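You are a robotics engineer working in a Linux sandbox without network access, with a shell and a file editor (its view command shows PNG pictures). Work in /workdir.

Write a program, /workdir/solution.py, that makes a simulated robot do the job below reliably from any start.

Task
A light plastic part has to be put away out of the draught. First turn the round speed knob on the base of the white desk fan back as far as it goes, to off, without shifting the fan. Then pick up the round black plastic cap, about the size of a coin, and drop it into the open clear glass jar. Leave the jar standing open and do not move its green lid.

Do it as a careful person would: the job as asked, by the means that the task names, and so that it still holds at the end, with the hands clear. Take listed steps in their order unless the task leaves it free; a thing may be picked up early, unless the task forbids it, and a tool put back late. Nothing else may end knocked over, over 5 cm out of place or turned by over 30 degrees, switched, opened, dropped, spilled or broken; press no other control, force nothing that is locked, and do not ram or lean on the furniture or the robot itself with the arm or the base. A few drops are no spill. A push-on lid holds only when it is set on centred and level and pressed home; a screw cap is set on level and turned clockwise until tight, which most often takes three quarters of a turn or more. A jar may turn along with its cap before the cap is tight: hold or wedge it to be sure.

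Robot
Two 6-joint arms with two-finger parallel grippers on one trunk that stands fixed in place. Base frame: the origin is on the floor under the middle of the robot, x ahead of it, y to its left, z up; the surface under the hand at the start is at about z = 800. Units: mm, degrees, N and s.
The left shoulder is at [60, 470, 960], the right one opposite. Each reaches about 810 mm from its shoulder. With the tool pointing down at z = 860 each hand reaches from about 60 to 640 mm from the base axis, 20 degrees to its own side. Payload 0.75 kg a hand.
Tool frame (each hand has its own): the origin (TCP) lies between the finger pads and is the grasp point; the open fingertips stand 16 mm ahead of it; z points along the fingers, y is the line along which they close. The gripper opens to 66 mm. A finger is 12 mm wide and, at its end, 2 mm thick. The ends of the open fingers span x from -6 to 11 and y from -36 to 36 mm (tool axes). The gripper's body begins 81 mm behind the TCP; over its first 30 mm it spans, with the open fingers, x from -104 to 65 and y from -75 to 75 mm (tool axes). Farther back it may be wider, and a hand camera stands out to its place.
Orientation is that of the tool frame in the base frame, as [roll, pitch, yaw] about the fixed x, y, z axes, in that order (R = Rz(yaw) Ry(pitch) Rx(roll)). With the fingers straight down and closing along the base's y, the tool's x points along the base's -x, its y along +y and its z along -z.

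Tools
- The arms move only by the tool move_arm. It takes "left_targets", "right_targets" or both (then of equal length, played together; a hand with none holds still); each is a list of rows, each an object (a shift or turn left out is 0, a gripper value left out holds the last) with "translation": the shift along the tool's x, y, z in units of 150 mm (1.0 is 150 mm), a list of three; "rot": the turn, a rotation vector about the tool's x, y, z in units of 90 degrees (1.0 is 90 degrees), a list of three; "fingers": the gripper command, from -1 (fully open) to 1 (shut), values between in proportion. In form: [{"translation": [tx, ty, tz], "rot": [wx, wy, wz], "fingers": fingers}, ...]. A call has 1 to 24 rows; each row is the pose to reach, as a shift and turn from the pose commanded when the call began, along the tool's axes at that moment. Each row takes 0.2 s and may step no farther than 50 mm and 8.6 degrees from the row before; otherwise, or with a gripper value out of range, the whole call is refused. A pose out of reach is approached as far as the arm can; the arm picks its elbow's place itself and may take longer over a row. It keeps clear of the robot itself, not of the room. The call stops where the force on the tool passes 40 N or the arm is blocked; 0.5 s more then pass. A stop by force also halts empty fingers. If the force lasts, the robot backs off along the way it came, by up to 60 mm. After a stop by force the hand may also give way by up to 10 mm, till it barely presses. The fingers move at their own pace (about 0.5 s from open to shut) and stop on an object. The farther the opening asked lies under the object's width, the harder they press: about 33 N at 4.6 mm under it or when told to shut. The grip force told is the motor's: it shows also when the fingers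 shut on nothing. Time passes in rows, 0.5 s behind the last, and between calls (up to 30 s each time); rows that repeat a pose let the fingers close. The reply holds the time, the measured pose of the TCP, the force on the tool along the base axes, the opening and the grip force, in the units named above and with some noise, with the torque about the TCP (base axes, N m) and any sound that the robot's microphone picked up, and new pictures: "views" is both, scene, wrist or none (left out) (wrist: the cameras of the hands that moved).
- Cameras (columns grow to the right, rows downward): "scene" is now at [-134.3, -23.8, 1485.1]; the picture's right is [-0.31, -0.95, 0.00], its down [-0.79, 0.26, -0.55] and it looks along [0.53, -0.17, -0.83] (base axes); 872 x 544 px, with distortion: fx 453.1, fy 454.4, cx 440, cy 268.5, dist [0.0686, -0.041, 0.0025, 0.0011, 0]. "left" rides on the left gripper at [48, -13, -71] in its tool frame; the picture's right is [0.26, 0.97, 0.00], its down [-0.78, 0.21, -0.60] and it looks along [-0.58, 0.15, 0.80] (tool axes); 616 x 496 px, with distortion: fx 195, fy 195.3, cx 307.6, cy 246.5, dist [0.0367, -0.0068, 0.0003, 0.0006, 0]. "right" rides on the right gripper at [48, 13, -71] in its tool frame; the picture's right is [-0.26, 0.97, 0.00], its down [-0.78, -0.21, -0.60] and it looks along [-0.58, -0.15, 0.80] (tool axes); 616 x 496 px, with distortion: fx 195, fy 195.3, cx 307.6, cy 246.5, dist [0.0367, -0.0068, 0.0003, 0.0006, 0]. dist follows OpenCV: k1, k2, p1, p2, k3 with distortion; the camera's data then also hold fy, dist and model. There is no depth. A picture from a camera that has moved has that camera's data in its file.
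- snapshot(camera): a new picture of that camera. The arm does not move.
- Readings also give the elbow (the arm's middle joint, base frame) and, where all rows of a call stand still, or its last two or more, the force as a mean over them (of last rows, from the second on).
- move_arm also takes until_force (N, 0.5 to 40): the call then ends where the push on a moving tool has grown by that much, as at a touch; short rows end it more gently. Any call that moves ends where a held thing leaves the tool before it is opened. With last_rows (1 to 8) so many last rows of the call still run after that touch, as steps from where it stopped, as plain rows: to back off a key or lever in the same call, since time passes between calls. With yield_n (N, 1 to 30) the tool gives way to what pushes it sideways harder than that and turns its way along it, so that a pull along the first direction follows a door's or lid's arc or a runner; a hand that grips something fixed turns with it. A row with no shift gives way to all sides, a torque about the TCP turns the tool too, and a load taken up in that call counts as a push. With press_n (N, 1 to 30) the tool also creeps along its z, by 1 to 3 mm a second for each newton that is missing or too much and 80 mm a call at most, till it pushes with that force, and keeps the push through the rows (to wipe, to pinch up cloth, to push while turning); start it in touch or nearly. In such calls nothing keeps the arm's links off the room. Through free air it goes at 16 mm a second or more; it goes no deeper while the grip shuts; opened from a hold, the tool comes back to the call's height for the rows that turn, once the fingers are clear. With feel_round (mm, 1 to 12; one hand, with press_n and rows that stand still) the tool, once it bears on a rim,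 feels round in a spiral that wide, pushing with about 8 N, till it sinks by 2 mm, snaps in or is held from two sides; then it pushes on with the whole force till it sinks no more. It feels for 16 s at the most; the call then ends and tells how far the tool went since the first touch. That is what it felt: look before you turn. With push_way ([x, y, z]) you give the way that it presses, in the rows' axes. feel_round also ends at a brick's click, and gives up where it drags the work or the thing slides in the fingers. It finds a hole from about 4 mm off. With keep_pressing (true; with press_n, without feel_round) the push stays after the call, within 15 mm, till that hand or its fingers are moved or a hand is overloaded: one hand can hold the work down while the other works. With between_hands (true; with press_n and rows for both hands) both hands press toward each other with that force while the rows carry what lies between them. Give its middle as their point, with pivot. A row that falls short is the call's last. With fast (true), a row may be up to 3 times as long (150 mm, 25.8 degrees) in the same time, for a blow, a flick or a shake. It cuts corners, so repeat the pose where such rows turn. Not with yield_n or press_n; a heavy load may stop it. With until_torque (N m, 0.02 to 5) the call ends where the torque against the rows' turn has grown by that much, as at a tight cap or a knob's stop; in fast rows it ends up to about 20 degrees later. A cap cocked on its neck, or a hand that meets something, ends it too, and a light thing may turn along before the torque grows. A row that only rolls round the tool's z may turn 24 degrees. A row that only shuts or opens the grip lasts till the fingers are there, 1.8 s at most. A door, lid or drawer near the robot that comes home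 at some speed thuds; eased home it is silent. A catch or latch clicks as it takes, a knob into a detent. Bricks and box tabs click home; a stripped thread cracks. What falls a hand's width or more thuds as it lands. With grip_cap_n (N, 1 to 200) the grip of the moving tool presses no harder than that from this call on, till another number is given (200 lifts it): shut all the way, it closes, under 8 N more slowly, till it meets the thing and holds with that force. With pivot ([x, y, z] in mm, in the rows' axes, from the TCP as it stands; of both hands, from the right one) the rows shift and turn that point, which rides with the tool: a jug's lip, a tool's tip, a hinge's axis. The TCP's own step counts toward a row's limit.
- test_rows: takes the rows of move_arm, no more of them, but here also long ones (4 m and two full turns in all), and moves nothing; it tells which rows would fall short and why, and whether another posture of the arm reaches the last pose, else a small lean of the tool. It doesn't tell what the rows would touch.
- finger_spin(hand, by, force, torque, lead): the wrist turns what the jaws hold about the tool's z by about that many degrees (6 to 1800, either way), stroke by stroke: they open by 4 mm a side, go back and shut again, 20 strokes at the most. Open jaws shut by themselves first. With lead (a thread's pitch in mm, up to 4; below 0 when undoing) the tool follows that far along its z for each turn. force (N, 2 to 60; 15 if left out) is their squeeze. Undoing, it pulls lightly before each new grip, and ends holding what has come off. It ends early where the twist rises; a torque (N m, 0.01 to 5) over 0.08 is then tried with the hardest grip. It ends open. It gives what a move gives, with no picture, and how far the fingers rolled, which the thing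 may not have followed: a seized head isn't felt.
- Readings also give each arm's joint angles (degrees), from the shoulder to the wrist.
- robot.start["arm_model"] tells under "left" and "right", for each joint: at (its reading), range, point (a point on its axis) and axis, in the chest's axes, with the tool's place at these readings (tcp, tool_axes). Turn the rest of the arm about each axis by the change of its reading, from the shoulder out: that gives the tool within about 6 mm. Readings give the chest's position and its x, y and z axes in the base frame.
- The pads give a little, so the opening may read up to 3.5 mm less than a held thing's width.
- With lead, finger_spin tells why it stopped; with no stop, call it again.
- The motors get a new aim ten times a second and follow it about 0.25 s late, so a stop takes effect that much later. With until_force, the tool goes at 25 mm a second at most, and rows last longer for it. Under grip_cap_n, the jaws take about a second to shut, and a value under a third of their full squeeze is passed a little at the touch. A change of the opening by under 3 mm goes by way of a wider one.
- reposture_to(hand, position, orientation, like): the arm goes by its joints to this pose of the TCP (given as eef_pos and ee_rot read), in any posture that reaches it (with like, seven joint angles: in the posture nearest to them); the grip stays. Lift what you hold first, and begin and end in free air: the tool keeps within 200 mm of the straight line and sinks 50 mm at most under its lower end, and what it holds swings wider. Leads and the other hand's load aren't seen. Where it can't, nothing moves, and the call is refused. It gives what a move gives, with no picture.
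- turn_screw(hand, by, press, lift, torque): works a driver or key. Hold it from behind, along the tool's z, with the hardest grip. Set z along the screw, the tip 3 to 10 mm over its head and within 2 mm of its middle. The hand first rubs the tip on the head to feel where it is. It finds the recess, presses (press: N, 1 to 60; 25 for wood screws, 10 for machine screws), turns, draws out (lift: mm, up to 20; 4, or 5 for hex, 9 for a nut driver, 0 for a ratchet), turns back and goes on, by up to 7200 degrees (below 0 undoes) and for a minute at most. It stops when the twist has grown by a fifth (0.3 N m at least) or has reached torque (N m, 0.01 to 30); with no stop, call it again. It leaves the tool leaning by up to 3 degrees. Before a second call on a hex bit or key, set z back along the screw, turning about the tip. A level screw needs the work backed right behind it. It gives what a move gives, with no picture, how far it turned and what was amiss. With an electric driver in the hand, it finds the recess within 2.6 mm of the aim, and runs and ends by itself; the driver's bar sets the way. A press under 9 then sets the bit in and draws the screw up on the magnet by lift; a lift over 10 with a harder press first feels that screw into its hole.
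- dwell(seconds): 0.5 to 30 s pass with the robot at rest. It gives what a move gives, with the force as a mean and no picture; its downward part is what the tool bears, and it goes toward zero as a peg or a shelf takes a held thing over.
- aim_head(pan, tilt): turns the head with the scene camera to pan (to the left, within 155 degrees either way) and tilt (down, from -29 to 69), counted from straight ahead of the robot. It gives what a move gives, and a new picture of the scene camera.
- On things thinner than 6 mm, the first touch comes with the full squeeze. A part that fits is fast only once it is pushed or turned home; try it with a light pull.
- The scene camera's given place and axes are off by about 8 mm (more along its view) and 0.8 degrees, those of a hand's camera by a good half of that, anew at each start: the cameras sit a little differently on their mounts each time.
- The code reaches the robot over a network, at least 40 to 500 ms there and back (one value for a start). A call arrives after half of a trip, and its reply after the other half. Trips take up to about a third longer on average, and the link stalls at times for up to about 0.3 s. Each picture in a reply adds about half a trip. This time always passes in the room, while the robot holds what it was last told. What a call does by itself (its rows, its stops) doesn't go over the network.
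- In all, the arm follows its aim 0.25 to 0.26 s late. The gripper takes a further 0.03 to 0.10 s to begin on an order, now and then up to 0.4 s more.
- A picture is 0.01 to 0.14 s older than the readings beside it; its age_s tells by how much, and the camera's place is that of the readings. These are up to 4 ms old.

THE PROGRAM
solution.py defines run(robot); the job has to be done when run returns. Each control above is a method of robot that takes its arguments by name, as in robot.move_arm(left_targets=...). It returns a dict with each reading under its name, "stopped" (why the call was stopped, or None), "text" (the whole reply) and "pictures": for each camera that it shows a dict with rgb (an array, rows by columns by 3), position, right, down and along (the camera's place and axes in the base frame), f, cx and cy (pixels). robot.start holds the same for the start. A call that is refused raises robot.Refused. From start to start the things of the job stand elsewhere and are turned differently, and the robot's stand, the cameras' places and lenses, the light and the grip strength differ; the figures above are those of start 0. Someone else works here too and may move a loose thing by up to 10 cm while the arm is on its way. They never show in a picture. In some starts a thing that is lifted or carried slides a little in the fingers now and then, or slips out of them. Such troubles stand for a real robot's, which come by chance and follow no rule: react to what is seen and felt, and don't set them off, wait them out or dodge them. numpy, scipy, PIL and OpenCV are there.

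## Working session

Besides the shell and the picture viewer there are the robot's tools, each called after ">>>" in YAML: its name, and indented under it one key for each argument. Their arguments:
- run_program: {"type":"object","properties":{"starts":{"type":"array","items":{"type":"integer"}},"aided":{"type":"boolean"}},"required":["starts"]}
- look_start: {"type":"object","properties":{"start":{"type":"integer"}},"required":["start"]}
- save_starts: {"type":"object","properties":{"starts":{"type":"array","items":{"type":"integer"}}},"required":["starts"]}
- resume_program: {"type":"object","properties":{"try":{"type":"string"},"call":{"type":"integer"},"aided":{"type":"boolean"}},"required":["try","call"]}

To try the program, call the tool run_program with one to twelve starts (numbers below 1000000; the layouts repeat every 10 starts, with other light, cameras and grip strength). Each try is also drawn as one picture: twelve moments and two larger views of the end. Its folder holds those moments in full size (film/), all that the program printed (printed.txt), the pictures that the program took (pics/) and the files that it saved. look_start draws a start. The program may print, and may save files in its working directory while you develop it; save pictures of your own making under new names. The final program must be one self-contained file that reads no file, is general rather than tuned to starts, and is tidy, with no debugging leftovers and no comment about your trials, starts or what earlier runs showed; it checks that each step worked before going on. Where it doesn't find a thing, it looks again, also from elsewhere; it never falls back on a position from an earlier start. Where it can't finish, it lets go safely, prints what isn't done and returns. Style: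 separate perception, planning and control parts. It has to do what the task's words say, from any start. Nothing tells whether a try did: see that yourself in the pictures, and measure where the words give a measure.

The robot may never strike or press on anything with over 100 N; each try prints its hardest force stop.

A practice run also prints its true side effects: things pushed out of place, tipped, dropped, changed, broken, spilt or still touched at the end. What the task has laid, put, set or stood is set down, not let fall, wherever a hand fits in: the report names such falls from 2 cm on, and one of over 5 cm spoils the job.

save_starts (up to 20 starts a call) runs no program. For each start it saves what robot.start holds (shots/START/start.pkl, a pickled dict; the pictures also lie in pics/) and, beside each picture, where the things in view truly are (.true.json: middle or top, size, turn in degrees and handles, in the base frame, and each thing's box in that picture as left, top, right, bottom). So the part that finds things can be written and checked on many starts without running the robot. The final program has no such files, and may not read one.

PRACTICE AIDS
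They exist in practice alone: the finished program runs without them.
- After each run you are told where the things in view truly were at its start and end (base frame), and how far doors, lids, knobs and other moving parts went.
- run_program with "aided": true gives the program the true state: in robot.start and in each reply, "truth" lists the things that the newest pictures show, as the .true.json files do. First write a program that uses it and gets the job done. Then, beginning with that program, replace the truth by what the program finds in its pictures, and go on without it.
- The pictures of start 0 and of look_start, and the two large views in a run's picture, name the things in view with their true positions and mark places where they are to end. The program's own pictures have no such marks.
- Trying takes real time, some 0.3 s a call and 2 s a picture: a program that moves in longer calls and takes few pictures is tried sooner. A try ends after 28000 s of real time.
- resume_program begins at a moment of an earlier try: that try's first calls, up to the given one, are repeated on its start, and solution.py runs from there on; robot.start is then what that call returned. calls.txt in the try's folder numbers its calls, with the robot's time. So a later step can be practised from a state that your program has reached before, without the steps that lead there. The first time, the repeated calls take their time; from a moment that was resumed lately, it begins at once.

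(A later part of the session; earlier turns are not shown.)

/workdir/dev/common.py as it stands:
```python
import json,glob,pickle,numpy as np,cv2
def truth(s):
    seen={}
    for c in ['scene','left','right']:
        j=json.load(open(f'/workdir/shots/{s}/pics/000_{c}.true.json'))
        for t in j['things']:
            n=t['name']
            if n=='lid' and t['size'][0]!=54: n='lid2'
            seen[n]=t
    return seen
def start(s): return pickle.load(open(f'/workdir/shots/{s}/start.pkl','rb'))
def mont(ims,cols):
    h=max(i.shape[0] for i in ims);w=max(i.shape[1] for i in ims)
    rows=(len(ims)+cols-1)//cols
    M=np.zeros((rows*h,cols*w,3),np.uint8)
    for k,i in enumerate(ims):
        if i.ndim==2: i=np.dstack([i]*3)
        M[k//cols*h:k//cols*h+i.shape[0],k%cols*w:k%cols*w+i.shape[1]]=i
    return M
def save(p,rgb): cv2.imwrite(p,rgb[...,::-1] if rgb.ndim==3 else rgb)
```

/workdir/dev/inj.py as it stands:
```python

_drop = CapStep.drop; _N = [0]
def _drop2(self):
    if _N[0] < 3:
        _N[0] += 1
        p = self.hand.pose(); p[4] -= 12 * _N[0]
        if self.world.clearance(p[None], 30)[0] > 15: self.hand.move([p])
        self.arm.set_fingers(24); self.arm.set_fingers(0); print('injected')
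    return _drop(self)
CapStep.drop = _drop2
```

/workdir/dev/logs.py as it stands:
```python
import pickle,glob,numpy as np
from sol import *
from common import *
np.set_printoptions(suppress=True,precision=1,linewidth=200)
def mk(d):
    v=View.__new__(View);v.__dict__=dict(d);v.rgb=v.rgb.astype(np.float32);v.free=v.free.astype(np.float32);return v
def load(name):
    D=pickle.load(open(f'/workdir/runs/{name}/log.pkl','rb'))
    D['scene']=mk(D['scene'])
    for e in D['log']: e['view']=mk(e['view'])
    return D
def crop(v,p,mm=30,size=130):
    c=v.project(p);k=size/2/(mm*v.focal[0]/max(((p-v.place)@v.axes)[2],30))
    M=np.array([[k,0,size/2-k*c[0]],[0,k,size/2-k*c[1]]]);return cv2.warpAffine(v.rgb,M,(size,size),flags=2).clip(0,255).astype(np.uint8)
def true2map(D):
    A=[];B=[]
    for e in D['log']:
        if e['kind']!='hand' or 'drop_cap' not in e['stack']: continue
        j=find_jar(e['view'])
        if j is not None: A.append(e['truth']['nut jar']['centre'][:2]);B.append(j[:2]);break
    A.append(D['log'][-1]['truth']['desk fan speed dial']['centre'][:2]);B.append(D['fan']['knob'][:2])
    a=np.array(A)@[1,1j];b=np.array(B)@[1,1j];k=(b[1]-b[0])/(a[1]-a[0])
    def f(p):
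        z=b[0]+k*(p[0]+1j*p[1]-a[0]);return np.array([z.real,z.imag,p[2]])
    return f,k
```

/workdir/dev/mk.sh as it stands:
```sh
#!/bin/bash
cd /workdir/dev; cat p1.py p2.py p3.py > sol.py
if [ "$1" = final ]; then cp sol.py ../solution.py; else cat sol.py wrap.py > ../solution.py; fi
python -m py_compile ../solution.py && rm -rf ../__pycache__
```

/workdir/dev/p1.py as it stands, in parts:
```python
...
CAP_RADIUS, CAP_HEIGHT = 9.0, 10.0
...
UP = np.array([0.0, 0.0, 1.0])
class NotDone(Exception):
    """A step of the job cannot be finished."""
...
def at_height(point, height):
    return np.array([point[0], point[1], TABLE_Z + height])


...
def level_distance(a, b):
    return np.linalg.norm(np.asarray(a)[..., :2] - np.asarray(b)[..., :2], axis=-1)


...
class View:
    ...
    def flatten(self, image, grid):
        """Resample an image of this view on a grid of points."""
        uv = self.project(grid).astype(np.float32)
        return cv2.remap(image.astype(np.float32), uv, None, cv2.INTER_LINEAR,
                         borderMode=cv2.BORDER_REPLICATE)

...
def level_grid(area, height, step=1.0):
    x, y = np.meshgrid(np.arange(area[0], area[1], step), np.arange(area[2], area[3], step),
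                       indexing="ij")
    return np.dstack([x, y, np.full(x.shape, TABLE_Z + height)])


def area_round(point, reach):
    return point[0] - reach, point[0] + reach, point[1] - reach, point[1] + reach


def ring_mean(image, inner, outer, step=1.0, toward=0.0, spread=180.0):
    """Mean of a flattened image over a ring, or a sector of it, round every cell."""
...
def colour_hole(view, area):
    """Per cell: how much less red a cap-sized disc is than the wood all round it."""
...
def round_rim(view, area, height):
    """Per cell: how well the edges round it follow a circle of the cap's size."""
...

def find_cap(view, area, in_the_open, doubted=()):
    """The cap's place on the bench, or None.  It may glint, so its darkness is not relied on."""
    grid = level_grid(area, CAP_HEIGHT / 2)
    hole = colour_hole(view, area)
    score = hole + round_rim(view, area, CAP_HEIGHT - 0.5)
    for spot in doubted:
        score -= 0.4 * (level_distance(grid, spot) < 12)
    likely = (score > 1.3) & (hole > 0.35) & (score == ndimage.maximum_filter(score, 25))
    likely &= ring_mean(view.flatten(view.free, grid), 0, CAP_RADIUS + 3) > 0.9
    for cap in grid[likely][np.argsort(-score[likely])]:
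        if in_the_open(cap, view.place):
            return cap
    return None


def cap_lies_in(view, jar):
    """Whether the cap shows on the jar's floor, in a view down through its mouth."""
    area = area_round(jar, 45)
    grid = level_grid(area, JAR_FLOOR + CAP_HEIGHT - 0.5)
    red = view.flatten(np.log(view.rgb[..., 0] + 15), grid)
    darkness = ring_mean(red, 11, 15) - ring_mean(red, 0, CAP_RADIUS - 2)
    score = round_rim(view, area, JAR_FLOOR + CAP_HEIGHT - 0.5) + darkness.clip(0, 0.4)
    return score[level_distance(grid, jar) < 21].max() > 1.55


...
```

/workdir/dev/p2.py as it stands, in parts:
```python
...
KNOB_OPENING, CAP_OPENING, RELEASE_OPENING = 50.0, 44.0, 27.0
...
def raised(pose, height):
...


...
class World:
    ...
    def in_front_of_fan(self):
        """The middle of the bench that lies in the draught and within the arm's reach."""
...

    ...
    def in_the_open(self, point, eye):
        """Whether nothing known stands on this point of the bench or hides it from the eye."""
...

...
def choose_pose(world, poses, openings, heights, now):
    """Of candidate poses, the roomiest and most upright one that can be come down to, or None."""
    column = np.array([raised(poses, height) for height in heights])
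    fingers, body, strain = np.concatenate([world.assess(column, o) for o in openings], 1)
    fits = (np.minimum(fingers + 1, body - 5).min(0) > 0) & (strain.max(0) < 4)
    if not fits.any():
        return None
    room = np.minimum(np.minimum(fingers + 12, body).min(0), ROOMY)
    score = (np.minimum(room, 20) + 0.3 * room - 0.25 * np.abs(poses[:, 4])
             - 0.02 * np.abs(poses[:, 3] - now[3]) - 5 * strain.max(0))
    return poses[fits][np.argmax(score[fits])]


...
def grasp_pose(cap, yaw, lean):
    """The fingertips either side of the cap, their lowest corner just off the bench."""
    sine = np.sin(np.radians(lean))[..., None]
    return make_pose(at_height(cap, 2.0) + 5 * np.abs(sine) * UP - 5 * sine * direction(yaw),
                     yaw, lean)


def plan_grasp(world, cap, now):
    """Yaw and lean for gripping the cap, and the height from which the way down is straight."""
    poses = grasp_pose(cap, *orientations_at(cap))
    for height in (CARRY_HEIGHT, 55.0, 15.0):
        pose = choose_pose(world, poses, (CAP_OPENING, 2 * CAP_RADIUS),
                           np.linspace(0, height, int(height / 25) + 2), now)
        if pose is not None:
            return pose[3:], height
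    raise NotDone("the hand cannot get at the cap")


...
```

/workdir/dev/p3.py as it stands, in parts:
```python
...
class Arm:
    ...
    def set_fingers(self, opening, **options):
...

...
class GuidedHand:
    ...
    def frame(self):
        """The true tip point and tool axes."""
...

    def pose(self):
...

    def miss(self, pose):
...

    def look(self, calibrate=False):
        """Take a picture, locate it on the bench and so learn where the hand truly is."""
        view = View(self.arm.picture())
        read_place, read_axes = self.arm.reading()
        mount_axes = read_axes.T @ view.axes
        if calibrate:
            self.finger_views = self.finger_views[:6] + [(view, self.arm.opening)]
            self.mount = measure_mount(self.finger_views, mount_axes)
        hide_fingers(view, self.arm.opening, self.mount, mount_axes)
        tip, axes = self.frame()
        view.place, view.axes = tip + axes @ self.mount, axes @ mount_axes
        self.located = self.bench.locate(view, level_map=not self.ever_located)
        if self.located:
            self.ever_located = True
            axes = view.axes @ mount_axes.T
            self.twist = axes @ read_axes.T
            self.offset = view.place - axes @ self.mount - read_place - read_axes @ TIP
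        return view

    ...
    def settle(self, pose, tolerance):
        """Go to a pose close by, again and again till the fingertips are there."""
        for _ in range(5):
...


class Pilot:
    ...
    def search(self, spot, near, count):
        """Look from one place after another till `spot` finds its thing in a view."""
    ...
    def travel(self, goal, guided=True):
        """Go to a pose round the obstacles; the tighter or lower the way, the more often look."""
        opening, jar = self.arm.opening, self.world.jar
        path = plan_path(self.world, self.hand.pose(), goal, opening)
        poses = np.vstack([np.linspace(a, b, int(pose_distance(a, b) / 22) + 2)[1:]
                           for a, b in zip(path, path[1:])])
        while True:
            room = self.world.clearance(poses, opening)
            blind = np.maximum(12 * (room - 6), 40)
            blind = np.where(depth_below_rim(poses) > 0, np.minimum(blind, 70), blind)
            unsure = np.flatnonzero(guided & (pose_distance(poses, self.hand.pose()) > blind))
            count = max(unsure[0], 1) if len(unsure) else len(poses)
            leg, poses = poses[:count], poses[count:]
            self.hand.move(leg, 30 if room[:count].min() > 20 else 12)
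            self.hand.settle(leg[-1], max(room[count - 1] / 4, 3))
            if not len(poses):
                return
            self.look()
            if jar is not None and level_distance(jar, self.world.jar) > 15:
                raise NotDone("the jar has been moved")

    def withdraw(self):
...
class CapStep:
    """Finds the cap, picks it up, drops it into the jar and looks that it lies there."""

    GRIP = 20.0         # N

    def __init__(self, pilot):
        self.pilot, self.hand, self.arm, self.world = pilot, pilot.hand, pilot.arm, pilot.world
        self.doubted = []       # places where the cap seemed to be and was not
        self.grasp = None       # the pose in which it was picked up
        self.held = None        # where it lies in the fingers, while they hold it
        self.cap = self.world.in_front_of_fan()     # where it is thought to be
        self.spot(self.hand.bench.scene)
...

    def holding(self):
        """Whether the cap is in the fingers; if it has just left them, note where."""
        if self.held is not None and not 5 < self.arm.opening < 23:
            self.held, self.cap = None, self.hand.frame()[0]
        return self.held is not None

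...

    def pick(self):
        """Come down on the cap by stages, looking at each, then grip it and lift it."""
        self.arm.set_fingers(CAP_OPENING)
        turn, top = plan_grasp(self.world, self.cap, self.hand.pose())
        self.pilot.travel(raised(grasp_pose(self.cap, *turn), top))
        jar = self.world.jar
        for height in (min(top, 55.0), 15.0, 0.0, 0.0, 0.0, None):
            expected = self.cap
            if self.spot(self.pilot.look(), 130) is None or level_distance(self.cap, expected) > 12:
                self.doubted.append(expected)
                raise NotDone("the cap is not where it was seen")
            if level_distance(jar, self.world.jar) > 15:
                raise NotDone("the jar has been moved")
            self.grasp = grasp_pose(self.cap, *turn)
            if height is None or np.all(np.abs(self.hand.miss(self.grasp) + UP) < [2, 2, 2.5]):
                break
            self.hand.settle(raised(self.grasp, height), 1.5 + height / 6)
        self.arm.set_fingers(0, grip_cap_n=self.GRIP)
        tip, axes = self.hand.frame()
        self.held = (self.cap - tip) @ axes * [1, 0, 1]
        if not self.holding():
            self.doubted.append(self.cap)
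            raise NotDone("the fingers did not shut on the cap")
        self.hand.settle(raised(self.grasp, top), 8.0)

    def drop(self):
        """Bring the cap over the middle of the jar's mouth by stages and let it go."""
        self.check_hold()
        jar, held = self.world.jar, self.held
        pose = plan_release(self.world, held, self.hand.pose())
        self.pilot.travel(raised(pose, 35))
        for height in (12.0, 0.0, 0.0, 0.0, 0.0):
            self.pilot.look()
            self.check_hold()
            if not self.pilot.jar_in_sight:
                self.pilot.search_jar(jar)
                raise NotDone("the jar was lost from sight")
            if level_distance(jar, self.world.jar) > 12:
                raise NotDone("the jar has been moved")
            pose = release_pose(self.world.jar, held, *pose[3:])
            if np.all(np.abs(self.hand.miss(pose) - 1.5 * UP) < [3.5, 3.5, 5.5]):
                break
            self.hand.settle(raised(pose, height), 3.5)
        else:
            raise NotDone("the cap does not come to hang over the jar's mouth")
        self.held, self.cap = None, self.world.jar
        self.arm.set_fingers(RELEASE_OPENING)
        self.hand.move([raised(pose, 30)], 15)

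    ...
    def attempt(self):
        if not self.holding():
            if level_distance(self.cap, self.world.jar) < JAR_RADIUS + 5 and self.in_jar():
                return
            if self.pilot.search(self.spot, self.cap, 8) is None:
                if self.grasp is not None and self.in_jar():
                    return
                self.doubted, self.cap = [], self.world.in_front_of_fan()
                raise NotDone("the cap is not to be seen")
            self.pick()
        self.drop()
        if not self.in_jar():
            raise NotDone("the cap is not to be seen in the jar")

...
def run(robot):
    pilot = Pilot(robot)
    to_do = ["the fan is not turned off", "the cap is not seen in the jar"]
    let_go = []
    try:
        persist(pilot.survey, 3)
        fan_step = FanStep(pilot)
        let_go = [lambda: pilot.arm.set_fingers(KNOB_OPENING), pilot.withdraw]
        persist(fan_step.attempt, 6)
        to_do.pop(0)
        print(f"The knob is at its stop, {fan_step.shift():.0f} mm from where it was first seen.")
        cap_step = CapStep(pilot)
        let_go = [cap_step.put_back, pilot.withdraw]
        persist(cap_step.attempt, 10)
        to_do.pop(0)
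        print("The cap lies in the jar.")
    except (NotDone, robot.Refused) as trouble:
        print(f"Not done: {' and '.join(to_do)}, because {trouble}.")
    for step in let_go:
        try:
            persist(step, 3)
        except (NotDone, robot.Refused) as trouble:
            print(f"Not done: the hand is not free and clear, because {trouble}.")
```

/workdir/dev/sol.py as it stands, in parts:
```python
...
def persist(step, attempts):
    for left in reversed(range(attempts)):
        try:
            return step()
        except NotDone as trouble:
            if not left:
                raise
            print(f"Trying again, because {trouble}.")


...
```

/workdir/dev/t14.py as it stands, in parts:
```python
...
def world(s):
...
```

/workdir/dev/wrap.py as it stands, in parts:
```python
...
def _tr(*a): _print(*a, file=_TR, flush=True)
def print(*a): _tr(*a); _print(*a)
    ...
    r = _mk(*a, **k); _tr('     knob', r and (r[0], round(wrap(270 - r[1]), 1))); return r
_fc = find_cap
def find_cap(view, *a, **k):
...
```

View /tmp/m.png

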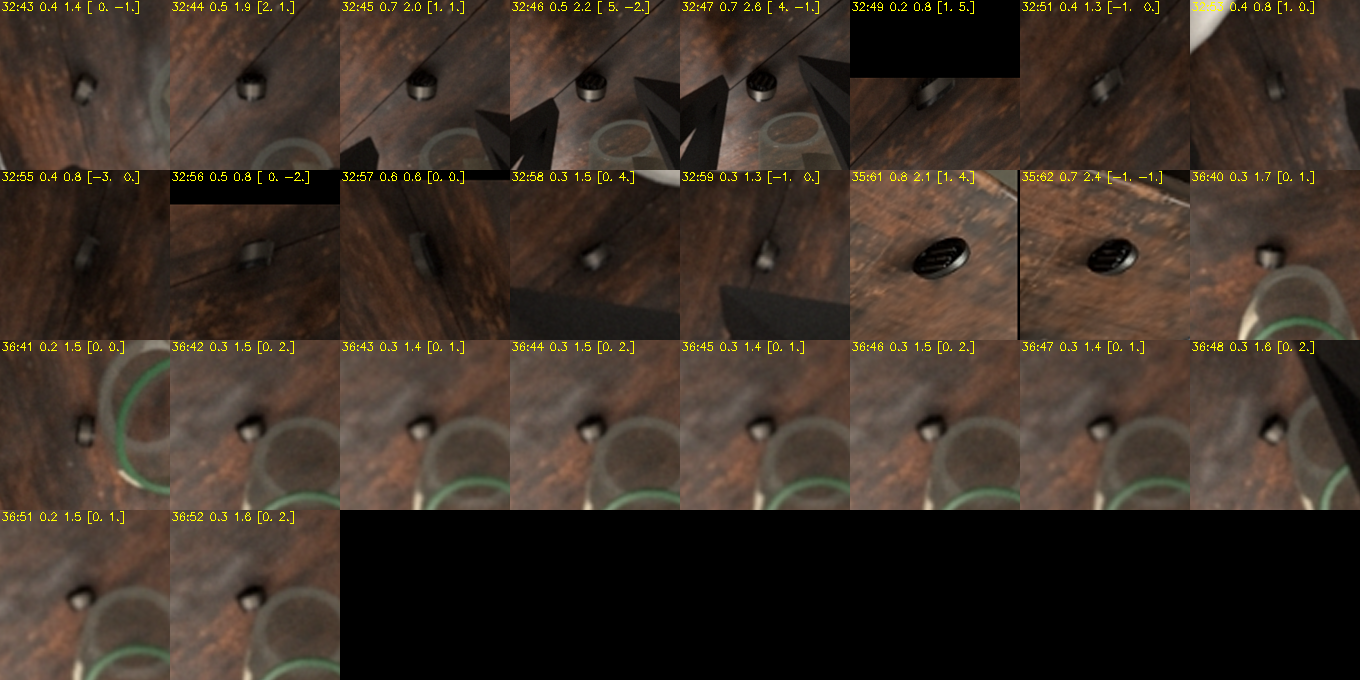

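```bash
cd /workdir/dev; for r in 011_start32 011_start36 011_start30; do echo $r; grep -E '^     cap|^Trying|injected|^world' ../runs/$r/trace.txt | cut -c1-110 | tr -s ' ' | sed 's/Trying again, because//' | tr '\n' ';'; echo; done
cat > t27.py <<'E'
from logs import *
import sys,os
for n in sorted(os.listdir('/workdir/runs')):
    if n[:3]<sys.argv[1] or n[:3]=='007' or not os.path.exists(f'/workdir/runs/{n}/log.pkl'): continue
    D=pickle.load(open(f'/workdir/runs/{n}/log.pkl','rb'));o=[]
    for e in D['log']:
        if e['kind']=='hand' and 5<e['opening']<23 and 'hinge cap' in e['truth']:
            d=D['jar']-np.array(D['log'][-1]['truth']['nut jar']['centre']);d[2]=0
            c=np.array(e['truth']['hinge cap']['centre']);o.append(((c+d-e['frame'][0])@e['frame'][1],c-e['truth']['nut jar']['centre']-[0,0,44]))
    if o: print(n,'held',o[0][0],o[-1][0],'over rim',o[-1][1])
E
python t27.py 005
```

```text
011_start32
 cap [ 405.7 -176. 805. ] 0.76 1.54; cap [ 405.7 -177. 805. ] 0.9 1.31; cap [ 407.7 -177. 805. ] 0.86 1.78; cap [ 438.7 -102. 805. ] 0.87 1.33; the cap is not where it was seen.; cap [ 438.7 -102. 805. ] 0.92 1.39; cap [ 438.7 -102. 805. ] 0.76 1.83; cap [ 438.7 -102. 805. ] 0.85 2.09; cap [ 439.7 -103. 805. ] 0.77 2.39; cap [ 438.7 -103. 805. ] 0.86 2.56;injected; the cap is not in the fingers.; cap [412.5 -89.2 805. ] 0.42 1.36; cap [414.5 -88.2 805. ] 0.5 1.96; cap [413.5 -88.2 805. ] 0.68 2.05; cap [417.5 -90.2 805. ] 0.44 2.26; cap [416.5 -90.2 805. ] 0.64 2.65; the fingers did not shut on the cap.; cap [ 416.8 -198.4 805. ] 0.39 1.26; cap None; the cap is not where it was seen.; cap None; cap None; cap [641.8 -79.4 805. ] 0.5 1.04; the hand cannot get at the cap.; cap None; cap [ 727.8 -216.4 805. ] 0.46 1.52; the hand cannot get at the cap.;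 cap [ 726.8 -219.4 805. ] 0.5 1.45; the hand cannot get at the cap.; cap [ 725.8 -219.4 805. ] 0.46 1.38; the hand cannot get at the cap.; cap [ 726.8 -218.4 805. ] 0.52 1.44; the hand cannot get at the cap.; cap [ 726.8 -219.4 805. ] 0.47 1.46;world (Fan(knob=array([ 478.1, -272. , 848. ]), heading=91.47621937235051), array([346.5, -63.9, 873.5]));
011_start36
 cap None; cap [379.3 -51.7 805. ] 0.67 1.68; cap [379.3 -51.7 805. ] 0.63 2.1; cap [379.3 -51.7 805. ] 0.72 2.38; cap [379.3 -51.7 805. ] 0.89 2.65; cap [379.3 -51.7 805. ] 0.77 2.72;injected; the cap is not in the fingers.; cap None; cap [633.9 -26.9 805. ] 0.53 0.96; the hand cannot get at the cap.; cap [675.9 -19.9 805. ] 0.56 0.8; the hand cannot get at the cap.; cap None; cap [676.9 -19.9 805. ] 0.53 0.89; the hand cannot get at the cap.; cap None; cap [675.9 -19.9 805. ] 0.56 0.87; the hand cannot get at the cap.; cap [723.9 -83.9 805. ] 0.39 1.24; the hand cannot get at the cap.; cap [ 720.9 -163.9 805. ] 0.52 1.2; the hand cannot get at the cap.; cap [ 720.9 -164.9 805. ] 0.45 1.28; the hand cannot get at the cap.; cap [641.9 -19.9 805. ] 1.07 0.84; the hand cannot get at the cap.; cap None; cap [676.9 -19.9 805. ] 0.51 0.84;world (Fan(knob=array([ 476.3, -218.7, 848. ]), heading=90.66754979742555), array([310.1, -45.4, 873.5]));
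011_start30
 cap [ 410.4 -112.4 805. ] 0.74 1.23; cap [ 412.4 -114.4 805. ] 0.73 2.13; cap [ 412.4 -114.4 805. ] 0.74 2.05; cap [ 412.4 -114.4 805. ] 0.76 2.11; cap [ 412.4 -114.4 805. ] 0.7 2.08; cap [ 412.4 -114.4 805. ] 0.64 2.08;injected; the cap is not in the fingers.; cap [420.1 -80.9 805. ] 0.95 1.16; cap [423.1 -81.9 805. ] 1.06 0.94; cap [422.1 -80.9 805. ] 1.09 0.91; cap [422.1 -80.9 805. ] 1.12 1.18; cap [422.1 -78.9 805. ] 1.06 0.9;injected; the cap is not in the fingers.; cap None; cap [444.9 -11.2 805. ] 1.39 1.77; cap [445.9 -11.2 805. ] 1.68 2.24; cap [444.9 -11.2 805. ] 1.59 2.03; cap [446.9 -10.2 805. ] 1.42 1.51; cap [451.9 -9.2 805. ] 1.24 1.63; cap [453.9 -6.2 805. ] 1.15 1.63; cap [452.9 -7.2 805. ] 1.18 1.56;injected; the cap is not in the fingers.; cap [442.3 -30. 805. ] 1.65 2.5; cap [442.3 -30. 805. ] 1.62 2.26; cap [441.3 -31. 805. ] 1.66 2.56; cap [441.3 -31. 805. ] 1.56 2.57; cap [441.3 -30. 805. ] 1.41 2.63;world (Fan(knob=array([ 486.5, -273.4, 848. ]), heading=91.7042128204047), array([296.1, -13. , 873.5]));
005_start0 held [ 1.7  0.7 -1.4] [ 1.7  0.8 -1.6] over rim [0. 0. 2.]
006_start1 held [-49.7  23.6   1.9] [-46.4 -31.1  -3.2] over rim [ -2.  -1. -15.]
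006_start2 held [ 0.3 -0.8 -1.6] [ 0.6 -0.7 -2.5] over rim [0. 3. 5.]
006_start3 held [-2.4  0.3 -7.8] [-2.8  0.4 -6.9] over rim [1. 2. 3.]
006_start4 held [-2.9 -0.1 -3.1] [-2.7 -0.3 -3.6] over rim [0. 0. 4.]
006_start5 held [-1.6 -0.1 -3.7] [-1.9  0.1 -3.8] over rim [0. 1. 4.]
006_start6 held [-1.1  0.3 -3.8] [-1.3  0.4 -4.2] over rim [0. 0. 6.]
006_start7 held [-1.7 -0.8 -4. ] [-2.6 -0.2 -3.4] over rim [-1.  0. -2.]
006_start8 held [-2.4  0.2 -4.6] [-2.2 -0.3 -4.5] over rim [1. 3. 4.]
006_start9 held [-1.1  1.2 -3.2] [-1.3  0.6 -3.8] over rim [-1.  0.  1.]
008_start1 held [-2.   0.3 -2.1] [-0.5 -0.2 -3. ] over rim [-5. -1. 11.]
008_start7 held [-1.   0.3 -3.8] [-2.1 -0.5 -3.4] over rim [0. 1. 9.]
009_start20 held [ 2.3 -0.8 -1.4] [ 1.9  0.2 -0.8] over rim [ 1. -1.  4.]
009_start22 held [-0.6 -0.3 -4.8] [-1.4 -0.  -4.1] over rim [0. 0. 5.]
009_start23 held [-0.2  0.6 -1.1] [ 0.1  0.8 -2.1] over rim [0. 0. 7.]
009_start24 held [-1.5  0.1 -4.4] [-1.8  0.4 -4.8] over rim [2. 2. 5.]
009_start25 held [-2.  -0.3 -3.2] [-2.1 -0.1 -2.8] over rim [0. 0. 5.]
009_start26 held [-2.4 -1.5 -0.8] [-2.9 -1.2 -1. ] over rim [1. 1. 2.]
009_start28 held [-0.1  0.6 -5.9] [-0.5  0.6 -5.7] over rim [-1.  0.  7.]
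011_start30 held [-1.6 -0.5 -2.6] [-3.  -0.5 -2.7] over rim [1. 2. 6.]
011_start38 held [ 0.8 -0.1 -0.7] [ 0.1 -0.3 -1.5] over rim [ 0. -1.  5.]
```

```bash
cd /workdir/dev; python - <<'E'
s=open('p1.py').read()
a=s.index("def find_cap(");b=s.index("def cap_lies_in")
s=s[:a]+'''def find_caps(view, near, reach, doubted):
    """Places on the bench that look like the cap, the likeliest first.  It may glint or lie
    on its side, so less likeness is asked for the nearer a place is to where it should be."""
    area = area_round(near, reach)
    grid = level_grid(area, CAP_HEIGHT / 2)
    hole = colour_hole(view, area)
    likeness = hole + round_rim(view, area, CAP_HEIGHT - 0.5)
    likely = (hole > 0.17) & (likeness == ndimage.maximum_filter(likeness, 25))
    likely &= ring_mean(view.flatten(view.free, grid), 0, CAP_RADIUS + 3) > 0.9
    places, away = grid[likely], level_distance(grid[likely], near)
    score = likeness[likely] + 0.5 * np.exp(-away / 60) - away / 600
    for place in doubted:
        score -= 0.4 * (level_distance(places, place) < 12)
    return [places[k] for k in np.argsort(-score) if score[k] > 1.55]


'''+s[b:]
open('p1.py','w').write(s)
s=open('p2.py').read()
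s=s.replace('''    raise NotDone("the hand cannot get at the cap")
''','''    return None
''').replace('''"""Yaw and lean for gripping the cap, and the height from which the way down is straight."""''','''"""Yaw, lean and the height from which the hand comes straight down on the cap, or None."""''').replace("return pose[3:], height","return pose[3], pose[4], height")
s=s.replace("at_height(cap, 2.0)","at_height(cap, 2.5)")
open('p2.py','w').write(s)
s=open('p3.py').read()
a=s.index("    GRIP = 20.0");b=s.index("    def holding(")
s=s[:a]+'''    TOUCH, GRIP = 5.0, 20.0     # N: the fingers close gently, so as not to flick the cap away

    def __init__(self, pilot):
        self.pilot, self.hand, self.arm, self.world = pilot, pilot.hand, pilot.arm, pilot.world
        self.doubted = []       # places where the cap seemed to be and was not
        self.grasp = None       # the pose in which it was picked up
        self.held = None        # where it lies in the fingers, while they hold it
        self.cap = self.world.in_front_of_fan()     # where it is thought to be
        self.spot(self.hand.bench.scene)

    def sightings(self, view, reach):
        return [cap for cap in find_caps(view, self.cap, reach, self.doubted)
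                if self.world.in_the_open(cap, view.place)]

    def spot(self, view):
        """Note the cap's place if the view shows it within reach, and give a plan to grip it."""
        for cap in self.sightings(view, 260)[:3]:
            plan = plan_grasp(self.world, cap, self.hand.pose())
            if plan is not None:
                self.cap = cap
                return plan
        return None

'''+s[b:]
a=s.index("    def pick(");b=s.index("    def drop(")
s=s[:a]+'''    def confirm_cap(self, jar):
        """Look that the cap and the jar are still there, and tell where the cap shows."""
        expected, seen = self.cap, self.sightings(self.pilot.look(), 130)
        if not seen or level_distance(seen[0], expected) > 12:
            self.doubted.append(expected)
            self.cap = seen[0] if seen else expected
            raise NotDone("the cap is not where it was seen")
        self.pilot.confirm_jar(jar)
        return seen[0]

    def pick(self, yaw, lean, top):
        """Come down on the cap by stages, looking at each, then grip it and lift it."""
        self.arm.set_fingers(CAP_OPENING)
        jar = self.world.jar
        self.pilot.travel(raised(grasp_pose(self.cap, yaw, lean), top))
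        for height in (min(top, 55.0), 15.0):       # its place is taken from the steeper views
            self.cap = self.confirm_cap(jar)
            self.grasp = grasp_pose(self.cap, yaw, lean)
            self.hand.settle(raised(self.grasp, height), 1.5 + height / 6)
        for _ in range(4):
            self.confirm_cap(jar)
            if np.all(np.abs(self.hand.miss(self.grasp) + UP) < [2, 2, 2.5]):
                break
            self.hand.settle(self.grasp, 1.8)
        for force in (self.TOUCH, self.GRIP):
            self.arm.set_fingers(0, grip_cap_n=force)
        tip, axes = self.hand.frame()
        self.held = (self.cap - tip) @ axes * [1, 0, 1]
        if not self.holding():
            self.doubted.append(self.cap)
            raise NotDone("the fingers did not shut on the cap")
        self.hand.settle(raised(self.grasp, top), 8.0)

'''+s[b:]
s=s.replace('''            if level_distance(jar, self.world.jar) > 12:
                raise NotDone("the jar has been moved")
''','''            self.pilot.confirm_jar(jar)
''').replace('''        if level_distance(jar, self.world.jar) > 12:
            raise NotDone("the jar has been moved")
''','''        self.pilot.confirm_jar(jar)
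''').replace('''            if jar is not None and level_distance(jar, self.world.jar) > 15:
                raise NotDone("the jar has been moved")
''','''            self.confirm_jar(jar)
''').replace('''    def look(self, calibrate=False):
        """A view of''','''    def confirm_jar(self, jar):
        """Give up a plan that was made for the jar at this place if it stands there no more."""
        if jar is not None and level_distance(jar, self.world.jar) > 12:
            raise NotDone("the jar has been moved")

    def look(self, calibrate=False):
        """A view of''')
s=s.replace('''            if self.pilot.search(self.spot, self.cap, 8) is None:
''','''            plan = self.pilot.search(self.spot, self.cap, 8)
            if plan is None:
''').replace('"the cap is not to be seen")\n            self.pick()','"the cap is not to be seen within reach")\n            self.pick(*plan)').replace("cap_step.attempt, 10","cap_step.attempt, 12")
open('p3.py','w').write(s)
s=open('wrap.py').read()
a=s.index("_fc = find_cap");b=s.index("_fj = ")
s=s[:a]+'''_fc = CapStep.sightings
def _fc2(self, view, *a):
    R = _fc(self, view, *a)
    _tr('     cap', *[f"{r[:2]} {colour_hole(view, area_round(r, 30))[30, 30]:.2f} {round_rim(view, area_round(r, 30), 9.5)[30, 30]:.2f}" for r in R[:3]])
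    return R
CapStep.sightings = _fc2
'''+s[b:]
open('wrap.py','w').write(s)
E
./mk.sh; sed -i 's/12 \* _N/6 * _N/' inj.py; cat inj.py >> ../solution.py; sed -n '/    def search(self/,/def search_jar/p' p3.py
```

```text
    def search(self, spot, near, count):
        """Look from one place after another till `spot` finds its thing in a view."""
        for pose in viewpoints(self.world, near, self.hand.pose(), count):
            self.travel(pose)
            found = spot(self.look())
            if found is not None:
                return found
        return None

    def search_jar(self, near):
```

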